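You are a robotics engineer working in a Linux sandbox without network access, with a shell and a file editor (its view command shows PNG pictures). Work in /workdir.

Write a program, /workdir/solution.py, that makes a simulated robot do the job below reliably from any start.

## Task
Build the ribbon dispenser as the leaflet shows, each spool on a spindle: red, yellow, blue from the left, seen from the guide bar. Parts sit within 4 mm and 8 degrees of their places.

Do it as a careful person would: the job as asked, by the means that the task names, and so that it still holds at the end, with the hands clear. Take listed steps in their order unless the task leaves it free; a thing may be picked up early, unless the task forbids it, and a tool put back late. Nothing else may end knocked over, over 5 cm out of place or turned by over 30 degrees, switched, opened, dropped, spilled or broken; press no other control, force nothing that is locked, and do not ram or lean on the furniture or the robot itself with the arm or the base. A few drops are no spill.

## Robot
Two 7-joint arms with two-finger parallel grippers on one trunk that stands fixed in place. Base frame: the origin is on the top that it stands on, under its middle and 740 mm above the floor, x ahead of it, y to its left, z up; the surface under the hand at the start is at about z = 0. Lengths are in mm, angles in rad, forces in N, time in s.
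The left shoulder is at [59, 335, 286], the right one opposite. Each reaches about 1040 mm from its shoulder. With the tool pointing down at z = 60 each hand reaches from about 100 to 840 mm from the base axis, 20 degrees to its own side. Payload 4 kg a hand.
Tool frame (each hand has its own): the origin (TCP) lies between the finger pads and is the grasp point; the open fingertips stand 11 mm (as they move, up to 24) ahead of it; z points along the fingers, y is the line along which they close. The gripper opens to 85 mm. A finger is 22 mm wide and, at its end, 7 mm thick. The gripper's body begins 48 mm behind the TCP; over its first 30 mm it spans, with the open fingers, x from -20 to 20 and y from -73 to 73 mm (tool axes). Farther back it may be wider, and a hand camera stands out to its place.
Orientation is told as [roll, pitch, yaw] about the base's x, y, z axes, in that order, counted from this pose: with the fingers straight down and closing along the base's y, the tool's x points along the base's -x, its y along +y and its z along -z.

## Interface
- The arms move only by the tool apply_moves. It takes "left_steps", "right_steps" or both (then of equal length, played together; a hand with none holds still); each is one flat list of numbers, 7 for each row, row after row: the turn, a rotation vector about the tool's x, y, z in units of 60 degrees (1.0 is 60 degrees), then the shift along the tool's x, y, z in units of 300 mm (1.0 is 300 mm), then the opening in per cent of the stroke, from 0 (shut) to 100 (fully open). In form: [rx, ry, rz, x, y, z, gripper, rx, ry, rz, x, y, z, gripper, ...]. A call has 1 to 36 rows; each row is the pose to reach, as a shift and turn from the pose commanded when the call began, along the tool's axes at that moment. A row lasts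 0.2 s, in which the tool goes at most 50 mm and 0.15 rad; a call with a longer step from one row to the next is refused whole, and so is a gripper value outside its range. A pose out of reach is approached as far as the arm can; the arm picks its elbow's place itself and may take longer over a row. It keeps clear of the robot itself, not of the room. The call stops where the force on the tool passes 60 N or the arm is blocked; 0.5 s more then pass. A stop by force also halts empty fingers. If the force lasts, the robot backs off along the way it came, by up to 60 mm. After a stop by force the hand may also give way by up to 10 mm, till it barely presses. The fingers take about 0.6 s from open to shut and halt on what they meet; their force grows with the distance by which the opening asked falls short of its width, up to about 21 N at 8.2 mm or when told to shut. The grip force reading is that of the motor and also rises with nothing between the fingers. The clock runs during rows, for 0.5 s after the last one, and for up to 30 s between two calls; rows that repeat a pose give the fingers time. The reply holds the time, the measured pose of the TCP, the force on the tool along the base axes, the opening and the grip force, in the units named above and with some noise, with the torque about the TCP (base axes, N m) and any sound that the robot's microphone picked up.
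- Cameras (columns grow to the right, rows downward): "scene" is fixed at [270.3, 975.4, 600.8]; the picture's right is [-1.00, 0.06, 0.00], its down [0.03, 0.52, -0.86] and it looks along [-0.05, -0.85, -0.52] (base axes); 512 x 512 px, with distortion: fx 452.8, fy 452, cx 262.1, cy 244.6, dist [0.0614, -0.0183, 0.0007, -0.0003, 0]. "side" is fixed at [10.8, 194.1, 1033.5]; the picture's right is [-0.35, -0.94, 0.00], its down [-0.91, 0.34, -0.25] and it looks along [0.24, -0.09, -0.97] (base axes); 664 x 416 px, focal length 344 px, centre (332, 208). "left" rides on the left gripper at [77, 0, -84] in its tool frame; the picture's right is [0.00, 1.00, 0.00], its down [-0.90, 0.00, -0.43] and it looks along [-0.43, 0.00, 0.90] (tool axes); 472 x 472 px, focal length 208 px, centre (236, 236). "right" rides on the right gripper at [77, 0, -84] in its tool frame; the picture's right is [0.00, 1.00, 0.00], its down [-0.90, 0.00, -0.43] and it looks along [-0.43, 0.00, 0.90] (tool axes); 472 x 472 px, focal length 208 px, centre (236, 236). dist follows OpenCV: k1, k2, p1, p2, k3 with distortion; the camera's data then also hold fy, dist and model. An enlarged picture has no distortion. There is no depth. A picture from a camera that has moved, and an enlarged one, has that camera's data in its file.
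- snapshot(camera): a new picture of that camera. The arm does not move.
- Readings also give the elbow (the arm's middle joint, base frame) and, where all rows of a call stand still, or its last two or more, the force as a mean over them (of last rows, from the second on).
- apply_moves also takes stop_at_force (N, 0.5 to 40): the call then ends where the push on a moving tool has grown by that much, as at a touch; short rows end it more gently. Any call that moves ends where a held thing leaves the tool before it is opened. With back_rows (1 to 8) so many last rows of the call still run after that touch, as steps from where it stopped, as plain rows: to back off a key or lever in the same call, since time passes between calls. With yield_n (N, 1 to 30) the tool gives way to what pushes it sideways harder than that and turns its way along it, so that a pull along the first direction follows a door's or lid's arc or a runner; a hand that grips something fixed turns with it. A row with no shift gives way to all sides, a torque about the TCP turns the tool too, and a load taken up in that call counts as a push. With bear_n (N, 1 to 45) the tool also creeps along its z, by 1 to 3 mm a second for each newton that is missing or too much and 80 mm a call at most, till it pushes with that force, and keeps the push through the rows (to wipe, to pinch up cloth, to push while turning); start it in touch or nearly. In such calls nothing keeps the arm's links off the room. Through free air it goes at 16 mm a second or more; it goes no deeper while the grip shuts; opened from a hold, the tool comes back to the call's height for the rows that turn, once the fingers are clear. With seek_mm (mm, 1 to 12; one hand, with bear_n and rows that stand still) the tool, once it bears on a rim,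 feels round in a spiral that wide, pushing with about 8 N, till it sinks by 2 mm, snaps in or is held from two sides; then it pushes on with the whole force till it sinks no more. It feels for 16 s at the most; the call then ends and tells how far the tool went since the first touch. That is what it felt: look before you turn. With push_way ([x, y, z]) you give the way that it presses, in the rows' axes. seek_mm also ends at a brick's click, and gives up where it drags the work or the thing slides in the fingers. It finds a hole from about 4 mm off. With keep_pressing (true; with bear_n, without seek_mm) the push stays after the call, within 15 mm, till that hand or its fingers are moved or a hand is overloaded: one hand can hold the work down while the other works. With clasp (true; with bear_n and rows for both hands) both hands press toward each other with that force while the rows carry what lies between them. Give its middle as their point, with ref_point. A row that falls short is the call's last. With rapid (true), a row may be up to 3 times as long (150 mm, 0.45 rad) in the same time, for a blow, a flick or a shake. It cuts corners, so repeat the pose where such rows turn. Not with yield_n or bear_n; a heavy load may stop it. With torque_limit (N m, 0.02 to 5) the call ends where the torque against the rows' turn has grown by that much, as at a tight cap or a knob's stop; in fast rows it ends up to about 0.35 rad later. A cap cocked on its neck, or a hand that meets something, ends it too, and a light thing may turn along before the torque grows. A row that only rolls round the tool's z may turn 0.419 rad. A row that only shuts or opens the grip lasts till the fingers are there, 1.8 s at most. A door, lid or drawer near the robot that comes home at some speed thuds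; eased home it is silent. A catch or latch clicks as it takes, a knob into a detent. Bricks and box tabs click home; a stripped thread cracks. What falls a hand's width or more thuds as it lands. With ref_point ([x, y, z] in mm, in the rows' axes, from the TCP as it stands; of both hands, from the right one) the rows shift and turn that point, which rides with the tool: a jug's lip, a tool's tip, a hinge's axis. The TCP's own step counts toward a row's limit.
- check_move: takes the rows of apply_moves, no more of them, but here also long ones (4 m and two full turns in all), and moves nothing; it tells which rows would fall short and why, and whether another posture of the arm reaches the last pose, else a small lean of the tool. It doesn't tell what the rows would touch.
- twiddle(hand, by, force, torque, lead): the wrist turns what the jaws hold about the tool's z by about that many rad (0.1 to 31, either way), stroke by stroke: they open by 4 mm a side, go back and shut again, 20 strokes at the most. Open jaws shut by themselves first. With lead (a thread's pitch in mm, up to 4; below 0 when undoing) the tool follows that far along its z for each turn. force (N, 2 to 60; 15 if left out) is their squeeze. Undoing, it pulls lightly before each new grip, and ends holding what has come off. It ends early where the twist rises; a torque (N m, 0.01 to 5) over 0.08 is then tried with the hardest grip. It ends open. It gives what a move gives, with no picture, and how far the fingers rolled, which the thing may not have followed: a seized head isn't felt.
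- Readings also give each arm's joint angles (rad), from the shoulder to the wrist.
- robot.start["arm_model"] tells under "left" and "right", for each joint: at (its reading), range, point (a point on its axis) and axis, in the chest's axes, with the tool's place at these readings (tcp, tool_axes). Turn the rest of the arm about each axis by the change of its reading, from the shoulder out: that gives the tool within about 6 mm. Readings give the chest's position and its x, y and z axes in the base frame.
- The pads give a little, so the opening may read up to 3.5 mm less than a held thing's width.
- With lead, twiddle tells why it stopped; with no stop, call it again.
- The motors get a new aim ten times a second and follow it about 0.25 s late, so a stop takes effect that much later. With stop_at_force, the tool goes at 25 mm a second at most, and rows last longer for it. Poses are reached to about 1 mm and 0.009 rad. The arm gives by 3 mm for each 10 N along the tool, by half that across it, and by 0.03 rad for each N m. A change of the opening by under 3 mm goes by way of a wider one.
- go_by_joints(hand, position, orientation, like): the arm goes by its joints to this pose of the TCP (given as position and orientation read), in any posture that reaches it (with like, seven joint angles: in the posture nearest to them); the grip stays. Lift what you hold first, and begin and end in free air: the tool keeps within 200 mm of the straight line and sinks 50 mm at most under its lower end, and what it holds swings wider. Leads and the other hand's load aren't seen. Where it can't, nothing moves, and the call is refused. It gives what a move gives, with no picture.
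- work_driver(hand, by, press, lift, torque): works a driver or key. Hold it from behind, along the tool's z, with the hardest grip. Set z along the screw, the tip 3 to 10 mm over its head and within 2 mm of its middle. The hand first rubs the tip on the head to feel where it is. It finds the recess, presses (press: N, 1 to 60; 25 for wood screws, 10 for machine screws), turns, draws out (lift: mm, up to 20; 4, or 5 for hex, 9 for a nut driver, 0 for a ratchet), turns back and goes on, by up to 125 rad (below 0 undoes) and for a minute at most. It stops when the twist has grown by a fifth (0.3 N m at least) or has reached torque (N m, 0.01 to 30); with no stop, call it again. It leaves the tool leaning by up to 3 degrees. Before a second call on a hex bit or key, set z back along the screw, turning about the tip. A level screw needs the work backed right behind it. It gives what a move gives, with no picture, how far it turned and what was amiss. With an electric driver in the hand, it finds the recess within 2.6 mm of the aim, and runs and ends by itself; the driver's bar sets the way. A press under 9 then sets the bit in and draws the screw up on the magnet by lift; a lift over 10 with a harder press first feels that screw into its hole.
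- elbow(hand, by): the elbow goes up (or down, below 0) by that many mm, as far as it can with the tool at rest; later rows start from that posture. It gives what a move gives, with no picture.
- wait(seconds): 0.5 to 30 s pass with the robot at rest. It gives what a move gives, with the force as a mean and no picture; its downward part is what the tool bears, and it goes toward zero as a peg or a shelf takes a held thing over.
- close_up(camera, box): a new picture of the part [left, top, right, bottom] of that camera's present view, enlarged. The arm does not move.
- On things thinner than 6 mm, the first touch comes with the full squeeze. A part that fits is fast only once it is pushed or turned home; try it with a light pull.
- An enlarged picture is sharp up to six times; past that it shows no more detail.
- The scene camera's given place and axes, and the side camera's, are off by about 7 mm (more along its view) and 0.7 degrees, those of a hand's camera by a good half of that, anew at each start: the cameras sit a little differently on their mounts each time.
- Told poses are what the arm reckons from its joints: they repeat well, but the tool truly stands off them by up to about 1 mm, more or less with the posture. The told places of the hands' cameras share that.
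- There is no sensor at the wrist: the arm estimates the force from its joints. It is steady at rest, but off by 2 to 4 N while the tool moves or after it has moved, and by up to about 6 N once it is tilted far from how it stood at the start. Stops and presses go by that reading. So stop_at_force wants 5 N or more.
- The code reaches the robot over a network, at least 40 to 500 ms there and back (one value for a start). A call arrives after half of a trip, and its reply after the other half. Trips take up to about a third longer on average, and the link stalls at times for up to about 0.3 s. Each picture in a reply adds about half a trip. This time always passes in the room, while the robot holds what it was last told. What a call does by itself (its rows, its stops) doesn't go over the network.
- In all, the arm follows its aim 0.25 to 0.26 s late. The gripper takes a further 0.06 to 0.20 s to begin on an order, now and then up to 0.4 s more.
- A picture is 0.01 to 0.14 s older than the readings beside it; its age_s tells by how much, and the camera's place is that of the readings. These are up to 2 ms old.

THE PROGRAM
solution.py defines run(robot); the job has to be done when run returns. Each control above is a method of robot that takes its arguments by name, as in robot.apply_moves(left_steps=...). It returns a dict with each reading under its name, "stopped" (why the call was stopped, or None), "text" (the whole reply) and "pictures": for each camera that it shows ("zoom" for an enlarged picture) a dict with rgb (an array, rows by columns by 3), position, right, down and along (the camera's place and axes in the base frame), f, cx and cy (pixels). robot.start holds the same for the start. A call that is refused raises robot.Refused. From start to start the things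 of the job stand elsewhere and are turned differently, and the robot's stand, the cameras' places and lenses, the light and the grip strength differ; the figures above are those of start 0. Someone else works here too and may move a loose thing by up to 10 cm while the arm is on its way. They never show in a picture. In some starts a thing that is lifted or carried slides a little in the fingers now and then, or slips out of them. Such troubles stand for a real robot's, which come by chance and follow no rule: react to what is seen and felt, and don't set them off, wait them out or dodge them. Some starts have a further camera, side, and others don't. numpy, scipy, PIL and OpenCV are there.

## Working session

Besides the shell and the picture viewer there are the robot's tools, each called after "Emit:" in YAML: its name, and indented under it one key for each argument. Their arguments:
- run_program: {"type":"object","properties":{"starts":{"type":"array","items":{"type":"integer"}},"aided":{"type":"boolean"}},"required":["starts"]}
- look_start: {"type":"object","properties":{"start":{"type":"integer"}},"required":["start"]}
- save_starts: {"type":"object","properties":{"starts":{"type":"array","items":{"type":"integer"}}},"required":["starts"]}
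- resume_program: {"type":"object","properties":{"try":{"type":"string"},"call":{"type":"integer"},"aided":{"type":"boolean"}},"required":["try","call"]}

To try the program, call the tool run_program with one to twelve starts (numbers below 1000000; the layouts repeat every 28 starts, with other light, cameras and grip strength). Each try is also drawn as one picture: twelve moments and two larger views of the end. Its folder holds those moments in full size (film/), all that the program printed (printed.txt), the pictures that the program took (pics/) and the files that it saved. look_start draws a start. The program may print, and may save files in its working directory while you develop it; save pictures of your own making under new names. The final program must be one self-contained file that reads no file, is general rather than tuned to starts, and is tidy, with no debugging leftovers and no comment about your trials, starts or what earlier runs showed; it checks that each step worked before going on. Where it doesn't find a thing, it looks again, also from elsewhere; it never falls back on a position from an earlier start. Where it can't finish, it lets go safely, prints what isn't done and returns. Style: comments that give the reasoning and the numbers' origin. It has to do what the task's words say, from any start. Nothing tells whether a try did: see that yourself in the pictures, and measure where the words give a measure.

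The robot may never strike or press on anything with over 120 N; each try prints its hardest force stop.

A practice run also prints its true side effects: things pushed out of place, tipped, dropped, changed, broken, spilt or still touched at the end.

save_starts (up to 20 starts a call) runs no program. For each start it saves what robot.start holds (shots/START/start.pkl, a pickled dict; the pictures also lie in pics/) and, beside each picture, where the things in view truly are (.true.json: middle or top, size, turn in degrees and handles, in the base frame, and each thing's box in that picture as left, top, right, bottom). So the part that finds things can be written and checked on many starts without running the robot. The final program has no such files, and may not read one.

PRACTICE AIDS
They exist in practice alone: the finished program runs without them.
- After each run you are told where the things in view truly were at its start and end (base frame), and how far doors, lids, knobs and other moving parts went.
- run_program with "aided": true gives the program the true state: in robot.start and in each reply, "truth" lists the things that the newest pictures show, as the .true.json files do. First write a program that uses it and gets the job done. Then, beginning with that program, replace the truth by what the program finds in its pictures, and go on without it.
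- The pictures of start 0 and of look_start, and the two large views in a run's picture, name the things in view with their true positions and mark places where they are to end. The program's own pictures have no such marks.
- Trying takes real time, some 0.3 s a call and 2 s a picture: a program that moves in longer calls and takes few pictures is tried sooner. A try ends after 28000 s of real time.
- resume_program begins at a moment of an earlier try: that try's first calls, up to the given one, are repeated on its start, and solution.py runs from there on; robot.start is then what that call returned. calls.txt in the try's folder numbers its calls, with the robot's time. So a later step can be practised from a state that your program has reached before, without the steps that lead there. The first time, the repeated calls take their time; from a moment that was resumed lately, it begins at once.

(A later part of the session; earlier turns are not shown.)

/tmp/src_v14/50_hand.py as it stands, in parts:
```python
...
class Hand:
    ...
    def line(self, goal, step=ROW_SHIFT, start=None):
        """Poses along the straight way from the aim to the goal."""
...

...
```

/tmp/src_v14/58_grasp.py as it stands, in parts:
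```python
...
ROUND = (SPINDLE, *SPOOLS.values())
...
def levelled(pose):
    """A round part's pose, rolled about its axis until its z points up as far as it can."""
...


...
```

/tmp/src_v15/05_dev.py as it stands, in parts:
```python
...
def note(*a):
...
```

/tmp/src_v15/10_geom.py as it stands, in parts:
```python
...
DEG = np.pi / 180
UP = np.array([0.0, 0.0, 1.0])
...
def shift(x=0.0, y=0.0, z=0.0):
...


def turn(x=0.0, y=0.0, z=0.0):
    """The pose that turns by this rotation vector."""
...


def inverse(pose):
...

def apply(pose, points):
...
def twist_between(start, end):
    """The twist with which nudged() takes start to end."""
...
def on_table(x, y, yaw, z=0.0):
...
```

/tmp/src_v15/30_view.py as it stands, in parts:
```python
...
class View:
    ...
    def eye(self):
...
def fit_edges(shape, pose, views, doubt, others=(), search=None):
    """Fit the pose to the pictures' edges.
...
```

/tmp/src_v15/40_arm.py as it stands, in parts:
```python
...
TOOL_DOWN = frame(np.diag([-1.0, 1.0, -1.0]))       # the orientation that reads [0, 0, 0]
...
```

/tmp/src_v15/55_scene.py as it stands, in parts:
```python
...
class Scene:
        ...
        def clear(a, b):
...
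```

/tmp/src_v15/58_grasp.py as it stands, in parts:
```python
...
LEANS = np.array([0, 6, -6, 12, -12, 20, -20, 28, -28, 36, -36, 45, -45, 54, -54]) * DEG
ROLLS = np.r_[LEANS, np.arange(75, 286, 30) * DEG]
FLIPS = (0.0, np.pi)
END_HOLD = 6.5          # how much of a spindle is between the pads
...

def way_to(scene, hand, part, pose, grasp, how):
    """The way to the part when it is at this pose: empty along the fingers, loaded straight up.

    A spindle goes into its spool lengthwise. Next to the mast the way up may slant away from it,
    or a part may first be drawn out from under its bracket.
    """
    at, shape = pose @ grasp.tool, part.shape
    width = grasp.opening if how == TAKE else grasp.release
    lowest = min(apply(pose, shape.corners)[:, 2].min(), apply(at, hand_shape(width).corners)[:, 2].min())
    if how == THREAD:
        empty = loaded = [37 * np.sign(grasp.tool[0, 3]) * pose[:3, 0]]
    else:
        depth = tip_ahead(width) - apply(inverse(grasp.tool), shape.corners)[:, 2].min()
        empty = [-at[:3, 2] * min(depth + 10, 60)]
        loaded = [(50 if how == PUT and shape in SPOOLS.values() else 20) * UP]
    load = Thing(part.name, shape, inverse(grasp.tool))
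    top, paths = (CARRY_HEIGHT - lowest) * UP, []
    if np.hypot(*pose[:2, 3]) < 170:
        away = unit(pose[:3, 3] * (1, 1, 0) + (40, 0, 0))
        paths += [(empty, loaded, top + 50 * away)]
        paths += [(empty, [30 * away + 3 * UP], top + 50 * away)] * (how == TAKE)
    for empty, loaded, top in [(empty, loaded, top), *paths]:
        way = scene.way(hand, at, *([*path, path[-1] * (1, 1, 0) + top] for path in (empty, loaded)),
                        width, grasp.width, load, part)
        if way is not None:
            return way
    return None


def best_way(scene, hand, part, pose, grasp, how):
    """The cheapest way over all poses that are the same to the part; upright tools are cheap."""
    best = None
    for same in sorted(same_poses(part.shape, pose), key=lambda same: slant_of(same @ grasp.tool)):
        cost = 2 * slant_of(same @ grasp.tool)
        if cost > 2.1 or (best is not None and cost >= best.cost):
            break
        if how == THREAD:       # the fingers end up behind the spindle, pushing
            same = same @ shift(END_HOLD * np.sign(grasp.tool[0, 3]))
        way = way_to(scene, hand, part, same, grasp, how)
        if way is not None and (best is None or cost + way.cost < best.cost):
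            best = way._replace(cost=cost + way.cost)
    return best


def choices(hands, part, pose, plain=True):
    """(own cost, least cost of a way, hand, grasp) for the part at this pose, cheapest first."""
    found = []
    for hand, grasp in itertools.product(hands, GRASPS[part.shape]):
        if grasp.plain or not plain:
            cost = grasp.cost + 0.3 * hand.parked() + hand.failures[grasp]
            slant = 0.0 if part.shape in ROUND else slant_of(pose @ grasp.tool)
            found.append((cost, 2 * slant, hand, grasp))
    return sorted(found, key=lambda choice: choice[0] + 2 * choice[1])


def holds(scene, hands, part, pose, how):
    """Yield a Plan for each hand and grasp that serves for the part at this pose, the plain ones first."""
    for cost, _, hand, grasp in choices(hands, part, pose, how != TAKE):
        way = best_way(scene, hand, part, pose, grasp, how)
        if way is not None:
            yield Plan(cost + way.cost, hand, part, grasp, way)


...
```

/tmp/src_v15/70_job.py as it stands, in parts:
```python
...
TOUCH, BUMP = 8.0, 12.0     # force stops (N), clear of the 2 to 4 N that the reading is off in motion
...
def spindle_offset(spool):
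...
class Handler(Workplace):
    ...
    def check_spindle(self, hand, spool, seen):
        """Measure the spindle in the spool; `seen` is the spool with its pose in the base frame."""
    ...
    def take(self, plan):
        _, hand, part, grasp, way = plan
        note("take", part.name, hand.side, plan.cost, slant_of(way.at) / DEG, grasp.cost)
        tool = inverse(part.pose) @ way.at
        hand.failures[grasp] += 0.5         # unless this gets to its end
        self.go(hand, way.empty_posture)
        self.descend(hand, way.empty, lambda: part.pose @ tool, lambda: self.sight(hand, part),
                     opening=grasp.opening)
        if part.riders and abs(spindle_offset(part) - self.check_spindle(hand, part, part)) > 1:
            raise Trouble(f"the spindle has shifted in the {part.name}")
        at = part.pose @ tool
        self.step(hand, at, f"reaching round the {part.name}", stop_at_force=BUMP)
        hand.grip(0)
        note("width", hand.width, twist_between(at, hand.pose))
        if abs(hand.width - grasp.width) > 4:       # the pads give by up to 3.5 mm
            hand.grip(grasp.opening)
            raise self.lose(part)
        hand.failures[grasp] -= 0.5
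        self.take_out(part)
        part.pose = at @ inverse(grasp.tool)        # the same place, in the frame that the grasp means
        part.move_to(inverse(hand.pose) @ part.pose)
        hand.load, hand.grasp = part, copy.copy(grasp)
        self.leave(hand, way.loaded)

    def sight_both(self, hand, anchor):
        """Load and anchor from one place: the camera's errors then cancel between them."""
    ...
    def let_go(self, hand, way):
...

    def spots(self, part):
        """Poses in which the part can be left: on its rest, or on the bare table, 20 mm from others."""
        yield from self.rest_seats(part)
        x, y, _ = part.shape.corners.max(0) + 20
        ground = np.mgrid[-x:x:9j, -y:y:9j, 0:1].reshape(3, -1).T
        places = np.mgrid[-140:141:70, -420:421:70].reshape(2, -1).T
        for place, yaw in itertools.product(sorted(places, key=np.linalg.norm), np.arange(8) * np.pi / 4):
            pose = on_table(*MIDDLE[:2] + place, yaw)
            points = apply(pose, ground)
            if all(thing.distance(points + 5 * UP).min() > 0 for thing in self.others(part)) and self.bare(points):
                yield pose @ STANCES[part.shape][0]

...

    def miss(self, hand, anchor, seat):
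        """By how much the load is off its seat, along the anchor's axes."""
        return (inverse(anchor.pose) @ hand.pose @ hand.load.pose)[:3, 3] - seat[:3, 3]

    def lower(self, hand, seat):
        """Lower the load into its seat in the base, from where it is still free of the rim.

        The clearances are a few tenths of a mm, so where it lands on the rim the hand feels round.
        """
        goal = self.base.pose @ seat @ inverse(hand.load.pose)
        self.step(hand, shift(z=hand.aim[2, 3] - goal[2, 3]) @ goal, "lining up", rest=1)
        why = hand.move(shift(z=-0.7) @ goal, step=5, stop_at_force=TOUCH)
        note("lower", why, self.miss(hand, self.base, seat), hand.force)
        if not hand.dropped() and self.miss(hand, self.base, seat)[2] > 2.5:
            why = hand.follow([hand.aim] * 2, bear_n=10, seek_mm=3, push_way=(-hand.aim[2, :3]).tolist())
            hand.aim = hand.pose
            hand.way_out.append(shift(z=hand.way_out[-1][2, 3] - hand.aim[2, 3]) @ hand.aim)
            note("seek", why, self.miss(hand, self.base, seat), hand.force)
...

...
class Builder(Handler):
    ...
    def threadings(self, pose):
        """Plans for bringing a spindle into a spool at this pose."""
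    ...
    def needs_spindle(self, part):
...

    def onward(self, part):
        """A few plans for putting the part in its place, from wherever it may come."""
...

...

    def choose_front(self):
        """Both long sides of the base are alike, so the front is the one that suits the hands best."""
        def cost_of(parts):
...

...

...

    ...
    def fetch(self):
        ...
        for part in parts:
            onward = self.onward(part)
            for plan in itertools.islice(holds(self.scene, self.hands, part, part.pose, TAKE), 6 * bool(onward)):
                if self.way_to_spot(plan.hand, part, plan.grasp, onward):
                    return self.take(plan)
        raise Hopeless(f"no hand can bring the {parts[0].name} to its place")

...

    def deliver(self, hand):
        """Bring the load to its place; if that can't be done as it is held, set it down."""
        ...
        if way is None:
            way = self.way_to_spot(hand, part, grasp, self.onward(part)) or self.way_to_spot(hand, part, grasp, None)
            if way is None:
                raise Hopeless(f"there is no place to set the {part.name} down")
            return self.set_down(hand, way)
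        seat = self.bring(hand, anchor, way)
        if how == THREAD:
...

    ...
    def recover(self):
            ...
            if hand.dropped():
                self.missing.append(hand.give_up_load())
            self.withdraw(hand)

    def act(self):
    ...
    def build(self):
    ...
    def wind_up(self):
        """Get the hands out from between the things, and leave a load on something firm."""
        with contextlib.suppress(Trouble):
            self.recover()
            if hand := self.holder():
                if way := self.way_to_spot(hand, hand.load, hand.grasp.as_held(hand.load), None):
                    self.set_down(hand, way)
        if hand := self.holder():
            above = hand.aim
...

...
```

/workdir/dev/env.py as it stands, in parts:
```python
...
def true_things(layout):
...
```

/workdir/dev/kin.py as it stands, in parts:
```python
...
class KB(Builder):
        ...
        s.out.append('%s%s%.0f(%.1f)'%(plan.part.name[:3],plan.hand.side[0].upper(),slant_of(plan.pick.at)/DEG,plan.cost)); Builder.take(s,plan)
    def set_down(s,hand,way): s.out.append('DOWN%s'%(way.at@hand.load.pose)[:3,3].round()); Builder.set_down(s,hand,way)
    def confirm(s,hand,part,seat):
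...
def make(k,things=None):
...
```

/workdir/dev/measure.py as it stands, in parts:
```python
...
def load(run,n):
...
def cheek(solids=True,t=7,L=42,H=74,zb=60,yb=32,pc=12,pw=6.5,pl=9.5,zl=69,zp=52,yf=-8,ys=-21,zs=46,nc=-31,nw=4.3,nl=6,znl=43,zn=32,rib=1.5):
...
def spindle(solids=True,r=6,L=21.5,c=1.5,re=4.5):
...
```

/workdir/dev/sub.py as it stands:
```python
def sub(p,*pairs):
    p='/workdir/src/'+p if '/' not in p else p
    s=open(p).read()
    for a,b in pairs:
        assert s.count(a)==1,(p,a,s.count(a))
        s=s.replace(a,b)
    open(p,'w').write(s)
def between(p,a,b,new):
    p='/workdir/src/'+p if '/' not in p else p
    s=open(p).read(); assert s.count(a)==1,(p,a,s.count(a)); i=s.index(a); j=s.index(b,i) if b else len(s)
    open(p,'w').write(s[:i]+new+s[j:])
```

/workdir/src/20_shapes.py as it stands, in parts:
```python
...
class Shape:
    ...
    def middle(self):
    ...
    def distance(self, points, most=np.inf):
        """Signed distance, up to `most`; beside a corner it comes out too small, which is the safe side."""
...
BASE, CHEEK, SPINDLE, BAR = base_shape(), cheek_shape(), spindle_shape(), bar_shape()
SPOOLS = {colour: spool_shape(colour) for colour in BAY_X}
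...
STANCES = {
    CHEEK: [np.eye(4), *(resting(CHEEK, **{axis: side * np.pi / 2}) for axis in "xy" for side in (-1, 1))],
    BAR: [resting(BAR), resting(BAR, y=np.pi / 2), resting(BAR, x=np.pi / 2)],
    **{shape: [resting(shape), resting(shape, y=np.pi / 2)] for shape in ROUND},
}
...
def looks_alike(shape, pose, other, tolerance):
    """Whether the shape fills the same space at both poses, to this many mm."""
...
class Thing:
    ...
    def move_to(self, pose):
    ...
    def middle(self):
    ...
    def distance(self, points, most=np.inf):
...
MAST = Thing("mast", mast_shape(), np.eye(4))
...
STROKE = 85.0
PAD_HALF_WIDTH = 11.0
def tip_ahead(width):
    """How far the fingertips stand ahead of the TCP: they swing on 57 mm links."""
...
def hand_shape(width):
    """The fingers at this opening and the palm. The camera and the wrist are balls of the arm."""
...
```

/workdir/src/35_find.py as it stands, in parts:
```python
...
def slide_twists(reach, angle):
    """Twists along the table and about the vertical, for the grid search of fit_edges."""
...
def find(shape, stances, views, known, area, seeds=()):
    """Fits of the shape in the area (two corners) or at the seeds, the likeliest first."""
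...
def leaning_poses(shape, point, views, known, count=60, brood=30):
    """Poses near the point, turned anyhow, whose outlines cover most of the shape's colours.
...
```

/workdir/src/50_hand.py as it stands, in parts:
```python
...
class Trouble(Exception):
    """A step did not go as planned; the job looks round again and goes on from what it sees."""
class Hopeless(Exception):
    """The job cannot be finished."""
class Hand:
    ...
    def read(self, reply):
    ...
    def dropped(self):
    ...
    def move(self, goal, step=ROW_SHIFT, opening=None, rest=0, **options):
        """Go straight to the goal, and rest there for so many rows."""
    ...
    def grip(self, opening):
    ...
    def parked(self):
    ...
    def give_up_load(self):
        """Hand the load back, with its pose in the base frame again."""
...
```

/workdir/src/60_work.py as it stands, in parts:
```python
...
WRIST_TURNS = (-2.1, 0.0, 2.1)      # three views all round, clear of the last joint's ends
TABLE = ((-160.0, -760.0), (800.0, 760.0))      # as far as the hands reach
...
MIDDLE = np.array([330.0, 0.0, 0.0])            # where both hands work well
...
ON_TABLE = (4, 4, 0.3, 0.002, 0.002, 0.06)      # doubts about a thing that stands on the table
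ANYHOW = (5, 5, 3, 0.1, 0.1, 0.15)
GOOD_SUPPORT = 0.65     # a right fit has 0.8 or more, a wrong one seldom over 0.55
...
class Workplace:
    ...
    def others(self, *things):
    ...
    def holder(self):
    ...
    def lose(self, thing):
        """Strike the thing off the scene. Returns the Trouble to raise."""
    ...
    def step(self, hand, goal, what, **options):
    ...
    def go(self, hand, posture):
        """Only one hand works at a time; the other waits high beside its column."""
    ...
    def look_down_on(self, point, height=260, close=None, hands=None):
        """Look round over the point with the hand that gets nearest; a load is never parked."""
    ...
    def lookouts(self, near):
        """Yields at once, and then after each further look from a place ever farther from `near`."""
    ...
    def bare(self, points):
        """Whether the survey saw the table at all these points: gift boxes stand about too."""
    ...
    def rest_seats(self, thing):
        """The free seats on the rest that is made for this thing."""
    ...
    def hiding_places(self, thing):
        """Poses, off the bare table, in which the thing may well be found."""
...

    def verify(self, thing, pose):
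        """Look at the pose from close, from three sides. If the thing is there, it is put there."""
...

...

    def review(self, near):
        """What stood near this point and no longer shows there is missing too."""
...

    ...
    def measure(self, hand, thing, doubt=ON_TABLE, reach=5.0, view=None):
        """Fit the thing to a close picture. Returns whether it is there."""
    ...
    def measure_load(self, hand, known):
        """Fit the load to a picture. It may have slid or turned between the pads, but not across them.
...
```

```bash
cd /workdir; cat > /tmp/e2.py <<'E'
exec(open('/workdir/dev/sub.py').read())
between('58_grasp.py','FLIPS = (0.0, np.pi)','def way_to(','''RIGHTING_LEANS = np.array([45, -45, 36, -36, 54, -54, 0]) * DEG
STEEPEST = 60 * DEG     # beyond this slant the wrist comes too near the table
FLIPS = (0.0, np.pi)
END_HOLD = 6.5          # how much of a spindle is between the pads
TAKE, PUT, THREAD = "take", "put", "thread"

Plan = collections.namedtuple("Plan", "cost hand part grasp pick")


def same_poses(shape, pose):
    """All poses in which the part looks as it does in this one."""
    if shape in ROUND:
        return [levelled(pose) @ turn(x=roll) @ turn(z=flip) for roll in ROLLS for flip in FLIPS]
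    return [pose @ turn(x=roll) @ turn(z=flip) for roll in FLIPS for flip in FLIPS][:4 if shape is BAR else 1]


def slant_of(tool):
    return np.arccos(np.clip(-tool[2, 2], -1, 1))


class Grasp:
    """The tool's pose in the part's frame, the width held, the openings to come with and to let go."""

    def __init__(self, shape, cost, tool, width, opening, release, plain=True):
        self.shape, self.cost, self.tool = shape, cost, tool
        self.width, self.opening, self.release = width, opening, release
        self.plain = plain      # fit for building with; the others only fetch and right a fallen part

    def as_held(self, load):
        return Grasp(self.shape, 0.0, inverse(load.pose), self.width, self.opening, self.release, self.plain)

    @functools.cached_property
    def level(self):
        """The first of the STANCES in which a part that is held so can be left; None if in none."""
        fingers = hand_shape(round(self.width)).corners
        for level, stance in enumerate(STANCES[self.shape]):
            for same in same_poses(self.shape, stance):
                tool = same @ self.tool
                if slant_of(tool) < STEEPEST and (self.plain or apply(tool, fingers)[:, 2].min() > -1):
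                    return level
        return None


def pinch(point, behind_tips, width, yaw, lean=0.0):
    """The tool that closes to this width on a point, that far behind the fingertips.

    At yaw 0 it closes along y. It leans about its closing line.
    """
    return shift(*point) @ turn(z=yaw) @ TOOL_DOWN @ turn(y=lean) @ shift(z=behind_tips - tip_ahead(width))


def low_grasp(shape, level, cost, x, y, width, yaw, lean=0.0):
    """For a part in this stance: the pads' lowest corners close on (x, y), 1 mm over the table."""
    tool = pinch((x, y, 1), 0, width, yaw, lean) @ shift(PAD_HALF_WIDTH * np.sign(lean))
    return Grasp(shape, cost, inverse(STANCES[shape][level]) @ tool, width,
                 min(width + 12, STROKE), width + 8, plain=False)


def cheek_grasps():
    # Across the thickness, 29 mm deep, so that the knuckles clear the next cheek. Best is over
    # the centre of mass; the back and the slope serve where something stands close.
    for cost, point in ((0.0, (0, 4, 58)), (0.8, (0, 29, 54)), (1.2, (0, -12, 48))):
        for lean, flip in itertools.product(LEANS, FLIPS):
            yield Grasp(CHEEK, cost, pinch(point, 13, 14, np.pi / 2 + flip, lean), 14, 28, 23)
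    for lean, flip in itertools.product(np.arange(90, 271, 45) * DEG, FLIPS):
        yield Grasp(CHEEK, 1.0, pinch((0, 4, 33), -15, 14, np.pi / 2 + flip, lean), 14, 28, 23, plain=False)
    # Lying flat it is too wide (84) for the jaws, but not too high. The back and the slope make
    # a wedge, good only for lifting it out of a corner.
    for (level, top), flip in itertools.product(((3, -1), (4, 1)), FLIPS):
        for lean in RIGHTING_LEANS:
            yield low_grasp(CHEEK, level, 0.0, 0, 6, 74, np.pi / 2 + flip, lean)
        yield low_grasp(CHEEK, level, 2.0, 21 * top, 10.7, 62.5, flip)


def spindle_grasps():
    # By the last 6.5 mm of an end, which overhangs the rest by 8.5 mm. A deep hold survives a
    # slide; on the bare table the fingertips can reach only 4.5 mm under the axis.
    point = (21.5 - END_HOLD + PAD_HALF_WIDTH, 0, 0)
    for (cost, depth), flip in itertools.product(((0.0, 16), (0.5, 10), (1.0, 4.5)), FLIPS):
        yield Grasp(SPINDLE, cost, pinch(point, depth, 12, flip), 12, 24, 19)
    for lean in RIGHTING_LEANS:
        yield low_grasp(SPINDLE, 0, 0.0, 8 * np.sign(lean), 0, 12, 0, lean)
    for y in (0, 7, -7):        # from end to end, where it has rolled against something
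        yield low_grasp(SPINDLE, 0, abs(y) / 10, 0, y, 43, np.pi / 2)


def spool_grasps(shape):
    # Across the ribbon, from rim to rim. Where the hand has to come from far to the side, only
    # a shallow hold keeps the lower finger off the rails.
    for (cost, depth), lean in itertools.product(((0.0, 18), (0.6, 8)), LEANS[[0, 3, 4, 5, 6]]):
        yield Grasp(shape, cost + 5 * abs(lean), pinch((0, 0, 0), depth, 56, 0, lean), 56, 65, 62)
    for lean in RIGHTING_LEANS:
        yield low_grasp(shape, 1, 0.0, 0, 0, 56, 0, lean)
    for lean in LEANS[[0, 5, 6]]:       # across the flanges, over the spindle
        yield Grasp(shape, 0.5, pinch((0, 0, 19), 10, 30, np.pi / 2, lean), 30, 40, 37, plain=False)


def bar_grasps():
    # At its middle. Between bar and spool a finger fits only if it holds just the top 6 mm.
    for (cost, height), lean in itertools.product(((0.0, -2.0), (0.5, 6.9)), LEANS[:7]):
        yield Grasp(BAR, cost + 4 * abs(lean), pinch((0, 0, height), 3, 7.6, 0, lean), 7.6, 24, 11)
    # No hold that a lying bar offers can roll it upright at the table, so it is stood on its end
    # in between. The hand leans toward the nearer end, which keeps its camera off the bar.
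    for (level, width), lean in itertools.product(((0, 7.6), (2, 19.8)), RIGHTING_LEANS):
        for x in (0, 30, 55) if lean else (0, 30, -30, 55, -55):
            yield low_grasp(BAR, level, abs(x) / 40, x * (np.sign(lean) or 1), 0, width, 0, lean)


GRASPS = {CHEEK: list(cheek_grasps()), SPINDLE: list(spindle_grasps()), BAR: list(bar_grasps()),
          **{shape: list(spool_grasps(shape)) for shape in SPOOLS.values()}}


''')
sub('58_grasp.py',('if cost > 2.1 or (best','if cost > 2 * STEEPEST or (best'),
('''    if how == THREAD:
        empty = loaded''','''    if lowest < -3:
        return None
    if how == THREAD:
        empty = loaded'''))
between('58_grasp.py','def choices(','def holds(','''def choices(hands, part, pose, plain=True):
    """(own cost, least cost of a way, hand, grasp) for the part at this pose, cheapest first."""
    found, alike = [], np.array(same_poses(part.shape, pose))
    for hand, grasp in itertools.product(hands, GRASPS[part.shape]):
        if grasp.plain or not plain:
            cost = grasp.cost + 0.3 * hand.parked() + hand.failures[grasp]
            cost += 0 if grasp.plain else 3 + 4 * grasp.level
            found.append((cost, 2 * min(map(slant_of, alike @ grasp.tool)), hand, grasp))
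    return sorted(found, key=lambda choice: choice[0] + 2 * choice[1])


''')
# ---- job
between('70_job.py','    def spots(self, part):','    def miss(','''    def spots(self, part, level):
        """Poses in which the part can be left: on its rest, or on the bare table, 25 mm from others."""
        if level == 0:
            yield from self.rest_seats(part)
        stance = STANCES[part.shape][level]
        x, y, _ = apply(stance, part.shape.corners).max(0) + 25
        ground = np.mgrid[-x:x:9j, -y:y:9j, 0:1].reshape(3, -1).T
        places = np.mgrid[-140:211:70, -420:421:70].reshape(2, -1).T
        for place, yaw in itertools.product(sorted(places, key=np.linalg.norm), np.arange(8) * np.pi / 4):
            pose = on_table(*MIDDLE[:2] + place, yaw)
            points = apply(pose, ground)
            if all(thing.distance(points + 5 * UP).min() > 0 for thing in self.others(part)) and self.bare(points):
                yield pose @ stance

    def set_down(self, hand, way, seen):
        """Leave the load at the way's end. It may hang lower than is known, so touch has the last word."""
        note("set down", hand.load.name, seen, (way.at @ hand.load.pose)[:3, 3], slant_of(way.at) / DEG)
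        spot, part = way.at @ hand.load.pose, hand.load
        self.go(hand, way.loaded_posture)
        hand.way_out = [hand.aim]
        if seen:
            self.sight_both(hand, None)
        goal = spot @ inverse(part.pose)
        self.step(hand, shift(*way.loaded[-1]) @ goal, "lining up")
        for corner in [*way.loaded[-2::-1], -0.7 * UP]:
            if hand.move(shift(*corner) @ goal, step=10, stop_at_force=TOUCH):
                break
        if hand.dropped():
            raise Trouble(f"the {part.name} has left the fingers")
        self.let_go(hand, way)
        if not (seen and self.measure(hand, part)):
            raise self.lose(part)

''')
sub('70_job.py',('''        if part.riders and abs(spindle_offset(part) - self.check_spindle(hand, part, part)) > 1:''',
'''        if grasp.plain and part.riders and abs(spindle_offset(part) - self.check_spindle(hand, part, part)) > 1:'''),
('''        if not hand.dropped() and self.miss(hand, self.base, seat)[2] > 2.5:
            why = hand.follow''','''        if not hand.dropped() and self.miss(hand, self.base, seat)[2] > 2.5:
            self.measure_load(hand, known=True)     # it may be down already, having slid on the way
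        if not hand.dropped() and self.miss(hand, self.base, seat)[2] > 2.5:
            why = hand.follow'''),
('''                self.missing.append(hand.give_up_load())
''','''                self.missing.append(hand.give_up_load())
                hand.grip(hand.grasp.release)
'''))
between('70_job.py','    def onward(self, part):','    def choose_front','''    def onward(self, part, level):
        """Hands and grasps that can bring the part on from this stance: to a better one, or to its place."""
        if level:
            return [(hand, grasp) for grasp in GRASPS[part.shape] if grasp.level < level for hand in self.hands]
        anchor, seats, how = self.goal(part.shape)
        return [(plan.hand, plan.grasp) for seat in seats for plan in itertools.islice(
            holds(self.scene, self.hands, part, anchor.pose @ seat, how), 6)]

    def way_to_spot(self, hand, part, grasp, anywhere=False):
        """The way to leave the part where it can be taken up for its next step, or None."""
        onward = None if anywhere or grasp.level is None else self.onward(part, grasp.level)
        if grasp.level is None or onward == []:
            return None
        for spot in self.spots(part, grasp.level):
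            way = best_way(self.scene, hand, part, spot, grasp, PUT)
            if way is not None and (anywhere or (
                    any(best_way(self.scene, taker, part, spot, hold, TAKE) for taker, hold in onward)
                    and (grasp.level or not self.needs_spindle(part) or any(self.threadings(spot))))):
                return way
        return None

''')
sub('70_job.py',('''            onward = self.onward(part)
            for plan in itertools.islice(holds(self.scene, self.hands, part, part.pose, TAKE), 6 * bool(onward)):
                if self.way_to_spot(plan.hand, part, plan.grasp, onward):
''','''            for plan in itertools.islice(holds(self.scene, self.hands, part, part.pose, TAKE), 6):
                if self.way_to_spot(plan.hand, part, plan.grasp):
'''),
('''            way = self.way_to_spot(hand, part, grasp, self.onward(part)) or self.way_to_spot(hand, part, grasp, None)
            if way is None:
                raise Hopeless(f"there is no place to set the {part.name} down")
            return self.set_down(hand, way)
''','''            return self.put_aside(hand)
'''),
('''    def deliver(self, hand):''','''    def put_aside(self, hand, anywhere=False):
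        """Set the load down, to be taken anew. If it hangs too askew for that, go by how it was taken."""
        part = hand.load
        attempts = [(True, anywhere), (True, True)] * self.measure_load(hand, known=False) + [(False, True)]
        for seen, anywhere in dict.fromkeys(attempts):
            if not seen:
                part.move_to(inverse(hand.grasp.tool))
            if way := self.way_to_spot(hand, part, hand.grasp.as_held(part), anywhere):
                return self.set_down(hand, way, seen)
        raise Hopeless(f"there is no place to set the {part.name} down")

    def deliver(self, hand):'''),
('''        with contextlib.suppress(Trouble):
            self.recover()
            if hand := self.holder():
                if way := self.way_to_spot(hand, hand.load, hand.grasp.as_held(hand.load), None):
                    self.set_down(hand, way)
''','''        with contextlib.suppress(Trouble, Hopeless):
            self.recover()
            if hand := self.holder():
                self.put_aside(hand, anywhere=True)
'''))
between('60_work.py','    def verify(self','    def review(','''    def fit_anyhow(self, shape, point, enlarged):
        """The best fit of a part that leans or lies on something near the point, in the last views."""
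        whole, things = self.views[-len(WRIST_TURNS):], self.scene.things
        fits = [fit_edges(shape, pose, whole, ANYHOW, things) for pose in leaning_poses(shape, point, whole, things)]
        fits = [fit_edges(shape, fit.pose, enlarged, ANYHOW, things, np.diag([2, 2, 4, 0, 0, 0])[:3])
                for fit in sorted(fits, key=lambda fit: -fit.support)[:8]]
        note("anyhow", [(round(fit.support, 2), fit.count) for fit in fits])
        return max(fits, key=lambda fit: fit.support if self.has_room(shape, fit.pose) else 0)

    def has_room(self, shape, pose):
        points = apply(pose, shape.sparse_filling)
        return points[:, 2].min() > -2 and all(thing.distance(points, 1).min() > -3 for thing in self.scene.things)

    def verify(self, thing, pose):
        """Look at the pose from close, from three sides. If the thing is there, it is put there."""
        shape = thing.shape
        enlarged = self.look_down_on(apply(pose, shape.middle), 220, Thing(thing.name, shape, pose))
        fit = fit_edges(shape, pose, enlarged, ON_TABLE, self.scene.things,
                        slide_twists(6, min(0.2, 6 / shape.radius)))
        note("verify", thing.name, round(fit.support, 2), fit.count, fit.pose[:3, 3], twist_between(pose, fit.pose) * (1, 1, 1, 1e3, 1e3, 1e3))
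        if shape in STANCES and enlarged and fit.support < 0.85:
            free = self.fit_anyhow(shape, apply(pose, shape.middle), enlarged)
            note("verify free", round(free.support, 2), free.count, free.pose[:3, 3], free.pose[2, :3])
            fit = free if free.support > fit.support + 0.04 else fit
        if fit.support < GOOD_SUPPORT or fit.count < 60 or (shape in STANCES and not self.has_room(shape, fit.pose)):
            return False
        if shape not in STANCES and fit.pose[:3, 0] @ thing.pose[:3, 0] < 0:
            return self.verify(thing, fit.pose @ turn(z=np.pi))     # the same, but for what it carries
        thing.move_to(fit.pose)
        return True

    def locate(self, thing):
        """Look for the thing, first near its last place. Returns whether it was found."""
        tried, stances = [], STANCES.get(thing.shape, [np.eye(4)])
        for _ in self.lookouts(thing.middle):
            fits = find(thing.shape, stances, self.views, self.scene.things, TABLE, self.hiding_places(thing))
            note("locate", thing.name, [(f[:3], f[3][:3, 3].round().tolist()) for f in sorted(FINDS, key=lambda f: -f[0] - f[1])[:4]]); FINDS.clear()  #dev
            for pose in [fit.pose for fit in fits[:4]] + [thing.pose]:
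                if not any(looks_alike(thing.shape, pose, before, 8) for before in tried):
                    tried.append(pose)
                    if self.verify(thing, pose):
                        return True
        return False

''')
E
python3 /tmp/e2.py
python3 - <<'E'
exec(open('/workdir/dev/env.py').read())
for sh,n in((CHEEK,'cheek'),(BAR,'bar'),(SPINDLE,'spindle'),(SPOOLS['red'],'spool')):
    print(n,[s[:3,3].round(1).tolist() for s in STANCES[sh]])
    for g in GRASPS[sh]:
        if not g.plain: print('  ',g.level,g.width,'tip',apply(g.tool,(0,0,tip_ahead(g.width))),'dir',g.tool[:3,2],'close',g.tool[:3,1],'cam',g.tool[:3,0])
E
```

```text
cheek [[0.0, 0.0, 0.0], [0.0, -37.0, 42.0], [0.0, 37.0, 42.0], [37.0, 0.0, 7.0], [-37.0, 0.0, 7.0]]
   2 14 tip [ 0. 19. 33.] dir [-0. -1. -0.] close [-1.  0.  0.] cam [-0. -0.  1.]
   1 14 tip [ -0. -11.  33.] dir [ 0.  1. -0.] close [ 1. -0.  0.] cam [0. 0. 1.]
   2 14 tip [ 0.   14.61 22.39] dir [-0.   -0.71  0.71] close [-1.  0.  0.] cam [0.   0.71 0.71]
   1 14 tip [-0.   -6.61 22.39] dir [0.   0.71 0.71] close [ 1. -0.  0.] cam [-0.   -0.71  0.71]
   None 14 tip [ 0.  4. 18.] dir [-0. -0.  1.] close [-1.  0.  0.] cam [0. 1. 0.]
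   None 14 tip [-0.  4. 18.] dir [0. 0. 1.] close [ 1. -0.  0.] cam [-0. -1.  0.]
   1 14 tip [-0.   -6.61 22.39] dir [0.   0.71 0.71] close [-1.  0.  0.] cam [ 0.    0.71 -0.71]
   2 14 tip [ 0.   14.61 22.39] dir [-0.   -0.71  0.71] close [ 1. -0.  0.] cam [-0.   -0.71 -0.71]
   1 14 tip [ -0. -11.  33.] dir [0. 1. 0.] close [-1.  0.  0.] cam [ 0.  0. -1.]
   2 14 tip [ 0. 19. 33.] dir [-0. -1.  0.] close [ 1. -0.  0.] cam [-0. -0. -1.]
   2 74 tip [ 1.78 -1.78 37.  ] dir [-0.71 -0.71 -0.  ] close [-0.  0.  1.] cam [ 0.71 -0.71  0.  ]
   1 74 tip [ 1.78 13.78 37.  ] dir [-0.71  0.71 -0.  ] close [-0.  0.  1.] cam [-0.71 -0.71  0.  ]
   2 74 tip [ 0.47 -2.9  37.  ] dir [-0.81 -0.59 -0.  ] close [-0.  0.  1.] cam [ 0.59 -0.81  0.  ]
   1 74 tip [ 0.47 14.9  37.  ] dir [-0.81  0.59 -0.  ] close [-0.  0.  1.] cam [-0.59 -0.81  0.  ]
   2 74 tip [ 2.9  -0.47 37.  ] dir [-0.59 -0.81  0.  ] close [-0.  0.  1.] cam [ 0.81 -0.59  0.  ]
   1 74 tip [ 2.9  12.47 37.  ] dir [-0.59  0.81 -0.  ] close [-0.  0.  1.] cam [-0.81 -0.59 -0.  ]
   3 74 tip [-6.  6. 37.] dir [-1.  0. -0.] close [-0.  0.  1.] cam [-0. -1.  0.]
   3 62.5 tip [-6.  10.7 58. ] dir [-1.  0. -0.] close [0. 1. 0.] cam [-0.  0.  1.]
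   1 74 tip [ 1.78 13.78 37.  ] dir [-0.71  0.71 -0.  ] close [ 0. -0. -1.] cam [ 0.71  0.71 -0.  ]
   2 74 tip [ 1.78 -1.78 37.  ] dir [-0.71 -0.71  0.  ] close [ 0. -0. -1.] cam [-0.71  0.71 -0.  ]
   1 74 tip [ 0.47 14.9  37.  ] dir [-0.81  0.59 -0.  ] close [ 0. -0. -1.] cam [ 0.59  0.81 -0.  ]
   2 74 tip [ 0.47 -2.9  37.  ] dir [-0.81 -0.59  0.  ] close [ 0. -0. -1.] cam [-0.59  0.81 -0.  ]
   1 74 tip [ 2.9  12.47 37.  ] dir [-0.59  0.81 -0.  ] close [ 0. -0. -1.] cam [ 0.81  0.59 -0.  ]
   2 74 tip [ 2.9  -0.47 37.  ] dir [-0.59 -0.81  0.  ] close [ 0. -0. -1.] cam [-0.81  0.59 -0.  ]
   3 74 tip [-6.  6. 37.] dir [-1.  0. -0.] close [ 0. -0. -1.] cam [ 0.  1. -0.]
   3 62.5 tip [-6.  10.7 58. ] dir [-1.  0. -0.] close [-0. -1.  0.] cam [ 0. -0. -1.]
   2 74 tip [-1.78 -1.78 37.  ] dir [ 0.71 -0.71 -0.  ] close [-0.  0. -1.] cam [-0.71 -0.71 -0.  ]
   1 74 tip [-1.78 13.78 37.  ] dir [ 0.71  0.71 -0.  ] close [-0.  0. -1.] cam [ 0.71 -0.71 -0.  ]
   2 74 tip [-0.47 -2.9  37.  ] dir [ 0.81 -0.59 -0.  ] close [-0.  0. -1.] cam [-0.59 -0.81 -0.  ]
   1 74 tip [-0.47 14.9  37.  ] dir [ 0.81  0.59 -0.  ] close [-0.  0. -1.] cam [ 0.59 -0.81 -0.  ]
   2 74 tip [-2.9  -0.47 37.  ] dir [ 0.59 -0.81 -0.  ] close [-0.  0. -1.] cam [-0.81 -0.59  0.  ]
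   1 74 tip [-2.9  12.47 37.  ] dir [0.59 0.81 0.  ] close [-0.  0. -1.] cam [ 0.81 -0.59 -0.  ]
   4 74 tip [ 6.  6. 37.] dir [ 1.  0. -0.] close [-0.  0. -1.] cam [-0. -1. -0.]
   4 62.5 tip [ 6.  10.7 58. ] dir [ 1.  0. -0.] close [0. 1. 0.] cam [-0.  0. -1.]
   1 74 tip [-1.78 13.78 37.  ] dir [0.71 0.71 0.  ] close [ 0. -0.  1.] cam [-0.71  0.71  0.  ]
   2 74 tip [-1.78 -1.78 37.  ] dir [ 0.71 -0.71 -0.  ] close [ 0. -0.  1.] cam [0.71 0.71 0.  ]
   1 74 tip [-0.47 14.9  37.  ] dir [0.81 0.59 0.  ] close [ 0. -0.  1.] cam [-0.59  0.81  0.  ]
   2 74 tip [-0.47 -2.9  37.  ] dir [ 0.81 -0.59 -0.  ] close [ 0. -0.  1.] cam [0.59 0.81 0.  ]
   1 74 tip [-2.9  12.47 37.  ] dir [0.59 0.81 0.  ] close [ 0. -0.  1.] cam [-0.81  0.59  0.  ]
   2 74 tip [-2.9  -0.47 37.  ] dir [ 0.59 -0.81 -0.  ] close [ 0. -0.  1.] cam [0.81 0.59 0.  ]
   4 74 tip [ 6.  6. 37.] dir [ 1.  0. -0.] close [ 0. -0.  1.] cam [0. 1. 0.]
   4 62.5 tip [ 6.  10.7 58. ] dir [ 1.  0. -0.] close [-0. -1. -0.] cam [ 0. -0.  1.]
bar [[0.0, 0.0, 9.9], [0.0, 0.0, 87.0], [0.0, 0.0, 8.8]]
   0 7.6 tip [-7.78  0.   -1.12] dir [-0.71  0.   -0.71] close [0. 1. 0.] cam [-0.71  0.    0.71]
   0 7.6 tip [22.22  0.   -1.12] dir [-0.71  0.   -0.71] close [0. 1. 0.] cam [-0.71  0.    0.71]
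   0 7.6 tip [47.22  0.   -1.12] dir [-0.71  0.   -0.71] close [0. 1. 0.] cam [-0.71  0.    0.71]
   0 7.6 tip [ 7.78  0.   -1.12] dir [ 0.71  0.   -0.71] close [0. 1. 0.] cam [-0.71  0.   -0.71]
   0 7.6 tip [-22.22   0.    -1.12] dir [ 0.71  0.   -0.71] close [0. 1. 0.] cam [-0.71  0.   -0.71]
   0 7.6 tip [-47.22   0.    -1.12] dir [ 0.71  0.   -0.71] close [0. 1. 0.] cam [-0.71  0.   -0.71]
   0 7.6 tip [-8.9   0.   -2.43] dir [-0.59  0.   -0.81] close [0. 1. 0.] cam [-0.81  0.    0.59]
   0 7.6 tip [21.1   0.   -2.43] dir [-0.59  0.   -0.81] close [0. 1. 0.] cam [-0.81  0.    0.59]
   0 7.6 tip [46.1   0.   -2.43] dir [-0.59  0.   -0.81] close [0. 1. 0.] cam [-0.81  0.    0.59]
   0 7.6 tip [ 8.9   0.   -2.43] dir [ 0.59  0.   -0.81] close [0. 1. 0.] cam [-0.81  0.   -0.59]
   0 7.6 tip [-21.1    0.    -2.43] dir [ 0.59  0.   -0.81] close [0. 1. 0.] cam [-0.81  0.   -0.59]
   0 7.6 tip [-46.1    0.    -2.43] dir [ 0.59  0.   -0.81] close [0. 1. 0.] cam [-0.81  0.   -0.59]
   0 7.6 tip [-6.47  0.   -0.  ] dir [-0.81  0.   -0.59] close [0. 1. 0.] cam [-0.59  0.    0.81]
   0 7.6 tip [23.53  0.   -0.  ] dir [-0.81  0.   -0.59] close [0. 1. 0.] cam [-0.59  0.    0.81]
   0 7.6 tip [48.53  0.   -0.  ] dir [-0.81  0.   -0.59] close [0. 1. 0.] cam [-0.59  0.    0.81]
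   0 7.6 tip [ 6.47  0.   -0.  ] dir [ 0.81  0.   -0.59] close [0. 1. 0.] cam [-0.59  0.   -0.81]
   0 7.6 tip [-23.53   0.    -0.  ] dir [ 0.81  0.   -0.59] close [0. 1. 0.] cam [-0.59  0.   -0.81]
   0 7.6 tip [-48.53   0.    -0.  ] dir [ 0.81  0.   -0.59] close [0. 1. 0.] cam [-0.59  0.   -0.81]
   0 7.6 tip [ 0.   0.  -8.9] dir [ 0.  0. -1.] close [0. 1. 0.] cam [-1.  0.  0.]
   0 7.6 tip [30.   0.  -8.9] dir [ 0.  0. -1.] close [0. 1. 0.] cam [-1.  0.  0.]
   0 7.6 tip [-30.    0.   -8.9] dir [ 0.  0. -1.] close [0. 1. 0.] cam [-1.  0.  0.]
   0 7.6 tip [55.   0.  -8.9] dir [ 0.  0. -1.] close [0. 1. 0.] cam [-1.  0.  0.]
   0 7.6 tip [-55.    0.   -8.9] dir [ 0.  0. -1.] close [0. 1. 0.] cam [-1.  0.  0.]
   1 19.8 tip [-7.78 -0.02 -0.  ] dir [-0.71 -0.71 -0.  ] close [ 0.  0. -1.] cam [-0.71  0.71  0.  ]
   1 19.8 tip [22.22 -0.02 -0.  ] dir [-0.71 -0.71 -0.  ] close [ 0.  0. -1.] cam [-0.71  0.71  0.  ]
   1 19.8 tip [47.22 -0.02 -0.  ] dir [-0.71 -0.71 -0.  ] close [ 0.  0. -1.] cam [-0.71  0.71  0.  ]
   1 19.8 tip [ 7.78 -0.02 -0.  ] dir [ 0.71 -0.71 -0.  ] close [ 0.  0. -1.] cam [-0.71 -0.71 -0.  ]
   1 19.8 tip [-22.22  -0.02  -0.  ] dir [ 0.71 -0.71 -0.  ] close [ 0.  0. -1.] cam [-0.71 -0.71 -0.  ]
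   1 19.8 tip [-47.22  -0.02  -0.  ] dir [ 0.71 -0.71 -0.  ] close [ 0.  0. -1.] cam [-0.71 -0.71 -0.  ]
   1 19.8 tip [-8.9  -1.33 -0.  ] dir [-0.59 -0.81 -0.  ] close [ 0.  0. -1.] cam [-0.81  0.59  0.  ]
   1 19.8 tip [21.1  -1.33 -0.  ] dir [-0.59 -0.81 -0.  ] close [ 0.  0. -1.] cam [-0.81  0.59  0.  ]
   1 19.8 tip [46.1  -1.33 -0.  ] dir [-0.59 -0.81 -0.  ] close [ 0.  0. -1.] cam [-0.81  0.59  0.  ]
   1 19.8 tip [ 8.9  -1.33 -0.  ] dir [ 0.59 -0.81 -0.  ] close [ 0.  0. -1.] cam [-0.81 -0.59 -0.  ]
   1 19.8 tip [-21.1   -1.33  -0.  ] dir [ 0.59 -0.81 -0.  ] close [ 0.  0. -1.] cam [-0.81 -0.59 -0.  ]
   1 19.8 tip [-46.1   -1.33  -0.  ] dir [ 0.59 -0.81 -0.  ] close [ 0.  0. -1.] cam [-0.81 -0.59 -0.  ]
   1 19.8 tip [-6.47  1.1   0.  ] dir [-0.81 -0.59 -0.  ] close [ 0.  0. -1.] cam [-0.59  0.81  0.  ]
   1 19.8 tip [23.53  1.1   0.  ] dir [-0.81 -0.59 -0.  ] close [ 0.  0. -1.] cam [-0.59  0.81  0.  ]
   1 19.8 tip [48.53  1.1   0.  ] dir [-0.81 -0.59 -0.  ] close [ 0.  0. -1.] cam [-0.59  0.81  0.  ]
   1 19.8 tip [6.47 1.1  0.  ] dir [ 0.81 -0.59 -0.  ] close [ 0.  0. -1.] cam [-0.59 -0.81 -0.  ]
   1 19.8 tip [-23.53   1.1    0.  ] dir [ 0.81 -0.59 -0.  ] close [ 0.  0. -1.] cam [-0.59 -0.81 -0.  ]
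   1 19.8 tip [-48.53   1.1    0.  ] dir [ 0.81 -0.59 -0.  ] close [ 0.  0. -1.] cam [-0.59 -0.81 -0.  ]
   2 19.8 tip [ 0.  -7.8 -0. ] dir [ 0. -1. -0.] close [ 0.  0. -1.] cam [-1.  0.  0.]
   2 19.8 tip [30.  -7.8 -0. ] dir [ 0. -1. -0.] close [ 0.  0. -1.] cam [-1.  0.  0.]
   2 19.8 tip [-30.   -7.8  -0. ] dir [ 0. -1. -0.] close [ 0.  0. -1.] cam [-1.  0.  0.]
   2 19.8 tip [55.  -7.8 -0. ] dir [ 0. -1. -0.] close [ 0.  0. -1.] cam [-1.  0.  0.]
   2 19.8 tip [-55.   -7.8  -0. ] dir [ 0. -1. -0.] close [ 0.  0. -1.] cam [-1.  0.  0.]
spindle [[0.0, 0.0, 6.0], [0.0, 0.0, 21.5]]
   0 12 tip [0.22 0.   2.78] dir [-0.71  0.   -0.71] close [0. 1. 0.] cam [-0.71  0.    0.71]
   0 12 tip [-0.22  0.    2.78] dir [ 0.71  0.   -0.71] close [0. 1. 0.] cam [-0.71  0.   -0.71]
   0 12 tip [-0.9   0.    1.47] dir [-0.59  0.   -0.81] close [0. 1. 0.] cam [-0.81  0.    0.59]
   0 12 tip [0.9  0.   1.47] dir [ 0.59  0.   -0.81] close [0. 1. 0.] cam [-0.81  0.   -0.59]
   0 12 tip [1.53 0.   3.9 ] dir [-0.81  0.   -0.59] close [0. 1. 0.] cam [-0.59  0.    0.81]
   0 12 tip [-1.53  0.    3.9 ] dir [ 0.81  0.   -0.59] close [0. 1. 0.] cam [-0.59  0.   -0.81]
   0 12 tip [ 0.  0. -5.] dir [ 0.  0. -1.] close [0. 1. 0.] cam [-1.  0.  0.]
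   0 43 tip [ 0.  0. -5.] dir [ 0.  0. -1.] close [-1.  0.  0.] cam [-0. -1.  0.]
   0 43 tip [ 0.  7. -5.] dir [ 0.  0. -1.] close [-1.  0.  0.] cam [-0. -1.  0.]
   0 43 tip [ 0. -7. -5.] dir [ 0.  0. -1.] close [-1.  0.  0.] cam [-0. -1.  0.]
spool [[0.0, 0.0, 28.0], [0.0, 0.0, 15.0]]
   0 56 tip [ 6.22  0.   -7.78] dir [ 0.71  0.   -0.71] close [0. 1. 0.] cam [-0.71  0.   -0.71]
   0 56 tip [6.22 0.   7.78] dir [0.71 0.   0.71] close [0. 1. 0.] cam [ 0.71  0.   -0.71]
   0 56 tip [ 7.53  0.   -8.9 ] dir [ 0.81  0.   -0.59] close [0. 1. 0.] cam [-0.59  0.   -0.81]
   0 56 tip [7.53 0.   8.9 ] dir [0.81 0.   0.59] close [0. 1. 0.] cam [ 0.59  0.   -0.81]
   0 56 tip [ 5.1   0.   -6.47] dir [ 0.59  0.   -0.81] close [0. 1. 0.] cam [-0.81  0.   -0.59]
   0 56 tip [5.1  0.   6.47] dir [0.59 0.   0.81] close [0. 1. 0.] cam [ 0.81  0.   -0.59]
   1 56 tip [14.  0. -0.] dir [ 1.  0. -0.] close [0. 1. 0.] cam [-0.  0. -1.]
   0 30 tip [0. 0. 9.] dir [ 0.  0. -1.] close [-1.  0.  0.] cam [-0. -1.  0.]
   0 30 tip [-0.   -3.42  9.6 ] dir [-0.   -0.34 -0.94] close [-1.  0.  0.] cam [-0.   -0.94  0.34]
   0 30 tip [0.   3.42 9.6 ] dir [ 0.    0.34 -0.94] close [-1.  0.  0.] cam [-0.   -0.94 -0.34]
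```

```bash
cd /workdir; cat > /tmp/e3.py <<'E'
exec(open('/workdir/dev/sub.py').read())
sub('58_grasp.py',('np.arange(90, 271, 45) * DEG, FLIPS):','np.array([90, -90, 135, -135]) * DEG, FLIPS):     # on an edge, or upside down'),
('''    for lean in LEANS[[0, 5, 6]]:       # across the flanges, over the spindle
        yield Grasp(shape, 0.5, pinch((0, 0, 19), 10, 30, np.pi / 2, lean), 30, 40, 37, plain=False)
''','''    # Across the flanges, over the spindle.
    yield Grasp(shape, 0.5, pinch((0, 0, 19), 10, 30, np.pi / 2), 30, 40, 37, plain=False)
'''))
sub('/workdir/dev/kin.py',("def set_down(s,hand,way): s.out.append('DOWN%s'%(way.at@hand.load.pose)[:3,3].round()); Builder.set_down(s,hand,way)","def set_down(s,hand,way,seen): s.out.append('DOWN%s'%(way.at@hand.load.pose)[:3,3].round()); Builder.set_down(s,hand,way,seen)"))
E
python3 /tmp/e3.py
cat > dev/kin2.py <<'E'
# righting test: parts lie in random stances at random free places
src=open('/workdir/dev/kin.py').read().split("if __name__")[0]; exec(src)
VERBOSE[0]=False
for seed in map(int,sys.argv[1:]):
    r=np.random.default_rng(seed); k=seed%28; T=true_things(k); desc=[]
    names=[['cheek','bar'],['red spool','spindle'],['bar','blue spool'],['cheek','spindle']][seed%4]
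    for n in names:
        t=[u for u in T if u.name==n][0]; S=STANCES[t.shape]; lv=[3,4,3,4,1,2][r.integers(6)] if n=='cheek' else len(S)-1
        while True:
            c=T[0].pose[:2,3] if r.random()<.5 else t.pose[:2,3]
            p=on_table(*(c+r.normal(0,90,2)),r.uniform(0,6.28))@S[lv]
            pts=apply(p,t.shape.filling)
            if p[0,3]>60 and min(np.hypot(p[0,3]-59,abs(p[1,3])-335),999)>100 and all(u.distance(pts*(1,1,0)+(0,0,4)).min()>0.5 for u in T+[MAST] if u is not t): break
        t.pose=p; desc.append('%s%d%s'%(n,lv,p[:2,3].round()))
        if n=='spindle': T=[u for u in T if u.name!='spindle' or u is t]+[u for u in T if u.name=='spindle' and u is not t]
    t=time.process_time(); b=make(k,T); NOTES.clear()
    try: b.build(); res='ok'
    except Hopeless as e: res='HOPELESS '+str(e)
    print(seed,res,'%.0fs'%(time.process_time()-t),desc,*b.out,[n for n in NOTES if 'TROUBLE' in n][:2],flush=True)
E
export OMP_NUM_THREADS=1; (timeout 550 python3 dev/kin2.py 0 1 2 3 4 5 6 7 > /tmp/a.txt 2>&1 &) ; timeout 550 python3 dev/kin2.py 8 9 10 11 12 13 14 15 > /tmp/b.txt 2>&1; sleep 5; cat /tmp/a.txt /tmp/b.txt | sed 's/  */ /g; s/\[ /[/g; s/\. / /g; s/\.\]/]/g' | cut -c1-420
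```

```text
0 HOPELESS no hand can bring the bar to its place 16s ['cheek2[275 270]', 'bar2[393 172]'] cheL0(0.3) cheL6(0.4) cheR6(1.0) cheR36(3.1) spiL0(0.3) redL0(0.0) spiL0(0.0) yelL0(0.0) spiL0(0.0) bluL0(0.0) barL36(9.0) DOWN[330 0 87] []
1 HOPELESS no hand can bring the cheek to its place 73s ['red spool1[279 590]', 'spindle1[175 -78]'] cheR0(0.3) cheR0(0.0) cheL0(0.3) []
2 HOPELESS no hand can bring the bar to its place 104s ['bar2[380 -153]', 'blue spool1[261 11]'] cheR0(0.3) cheR6(0.6) cheR20(1.4) cheR20(1.8) spiR0(1.1) redL0(1.7) spiR0(0.3) yelL0(0.3) bluL36(4.3) DOWN[330 0 28] spiR0(0.3) bluR0(0.1) barR36(8.9) DOWN[330 0 87] []
3 HOPELESS no hand can bring the spindle to its place 203s ['cheek1[198 -59]', 'spindle1[344 -95]'] cheR0(0.3) cheR0(0.7) cheR20(1.4) cheR0(8.0) DOWN[297 -70 42] cheL36(1.7) spiL0(0.0) redL0(0.0) spiL0(0.0) yelL0(0.0) []
4 HOPELESS no hand can bring the bar to its place 42s ['cheek1[251 139]', 'bar2[362 18]'] cheR0(0.3) cheR0(0.1) cheL0(1.1) cheL36(4.2) spiL0(0.4) redR12(2.3) spiL0(0.3) yelL0(0.7) spiL0(1.0) bluL28(2.2) barL36(9.4) DOWN[330 -70 87] []
8 HOPELESS no hand can bring the bar to its place 13s ['cheek1[189 60]', 'bar2[255 -138]'] cheL0(0.3) cheR0(0.8) cheR0(0.8) cheR0(8.0) DOWN[437 -70 42] cheL36(3.6) spiL0(0.0) redL0(0.0) spiL0(0.0) yelL6(0.2) spiL0(0.0) bluL0(0.0) barL36(9.3) DOWN[260 -70 87] []
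9 HOPELESS no hand can bring the spindle to its place 264s ['red spool1[153 59]', 'spindle1[458 316]'] cheR0(0.3) cheR0(0.0) cheR0(0.0) cheR0(0.0) redR36(4.3) DOWN[260 0 28] spiR0(0.0) redR0(0.0) spiL0(0.3) yelL0(0.4) []
10 HOPELESS no hand can bring the bar to its place 34s ['bar2[293 61]', 'blue spool1[150 527]'] cheL0(0.3) cheR0(0.3) cheR0(0.1) cheR0(1.0) spiL0(0.5) redL6(1.1) spiL0(0.0) yelL0(0.4) bluL36(4.9) DOWN[137 451 38] spiL0(1.0) bluL28(2.3) barL36(9.0) DOWN[330 70 87] []
11 ok 47s ['cheek3[212 30]', 'spindle1[482 -90]'] cheR0(0.3) cheR0(0.0) cheL0(0.3) cheL36(8.3) DOWN[356 -26 42] cheR36(1.6) DOWN[260 0 0] cheR0(1.2) spiR0(0.3) redR12(1.9) spiL0(0.3) yelL0(0.5) spiL36(4.3) DOWN[330 -0 6] spiL0(2.0) bluL28(2.3) barR0(1.1) []
12 HOPELESS no hand can bring the bar to its place 31s ['cheek4[267 -54]', 'bar2[124 8]'] cheL0(0.3) cheL0(0.1) cheL0(0.3) cheL36(8.3) DOWN[356 -26 42] cheR36(2.2) DOWN[330 0 0] cheR0(0.0) spiR0(0.0) redR0(0.0) spiR0(0.0) yelL0(0.5) spiR0(1.0) bluR30(3.2) barR36(9.5) DOWN[330 0 87] []
```

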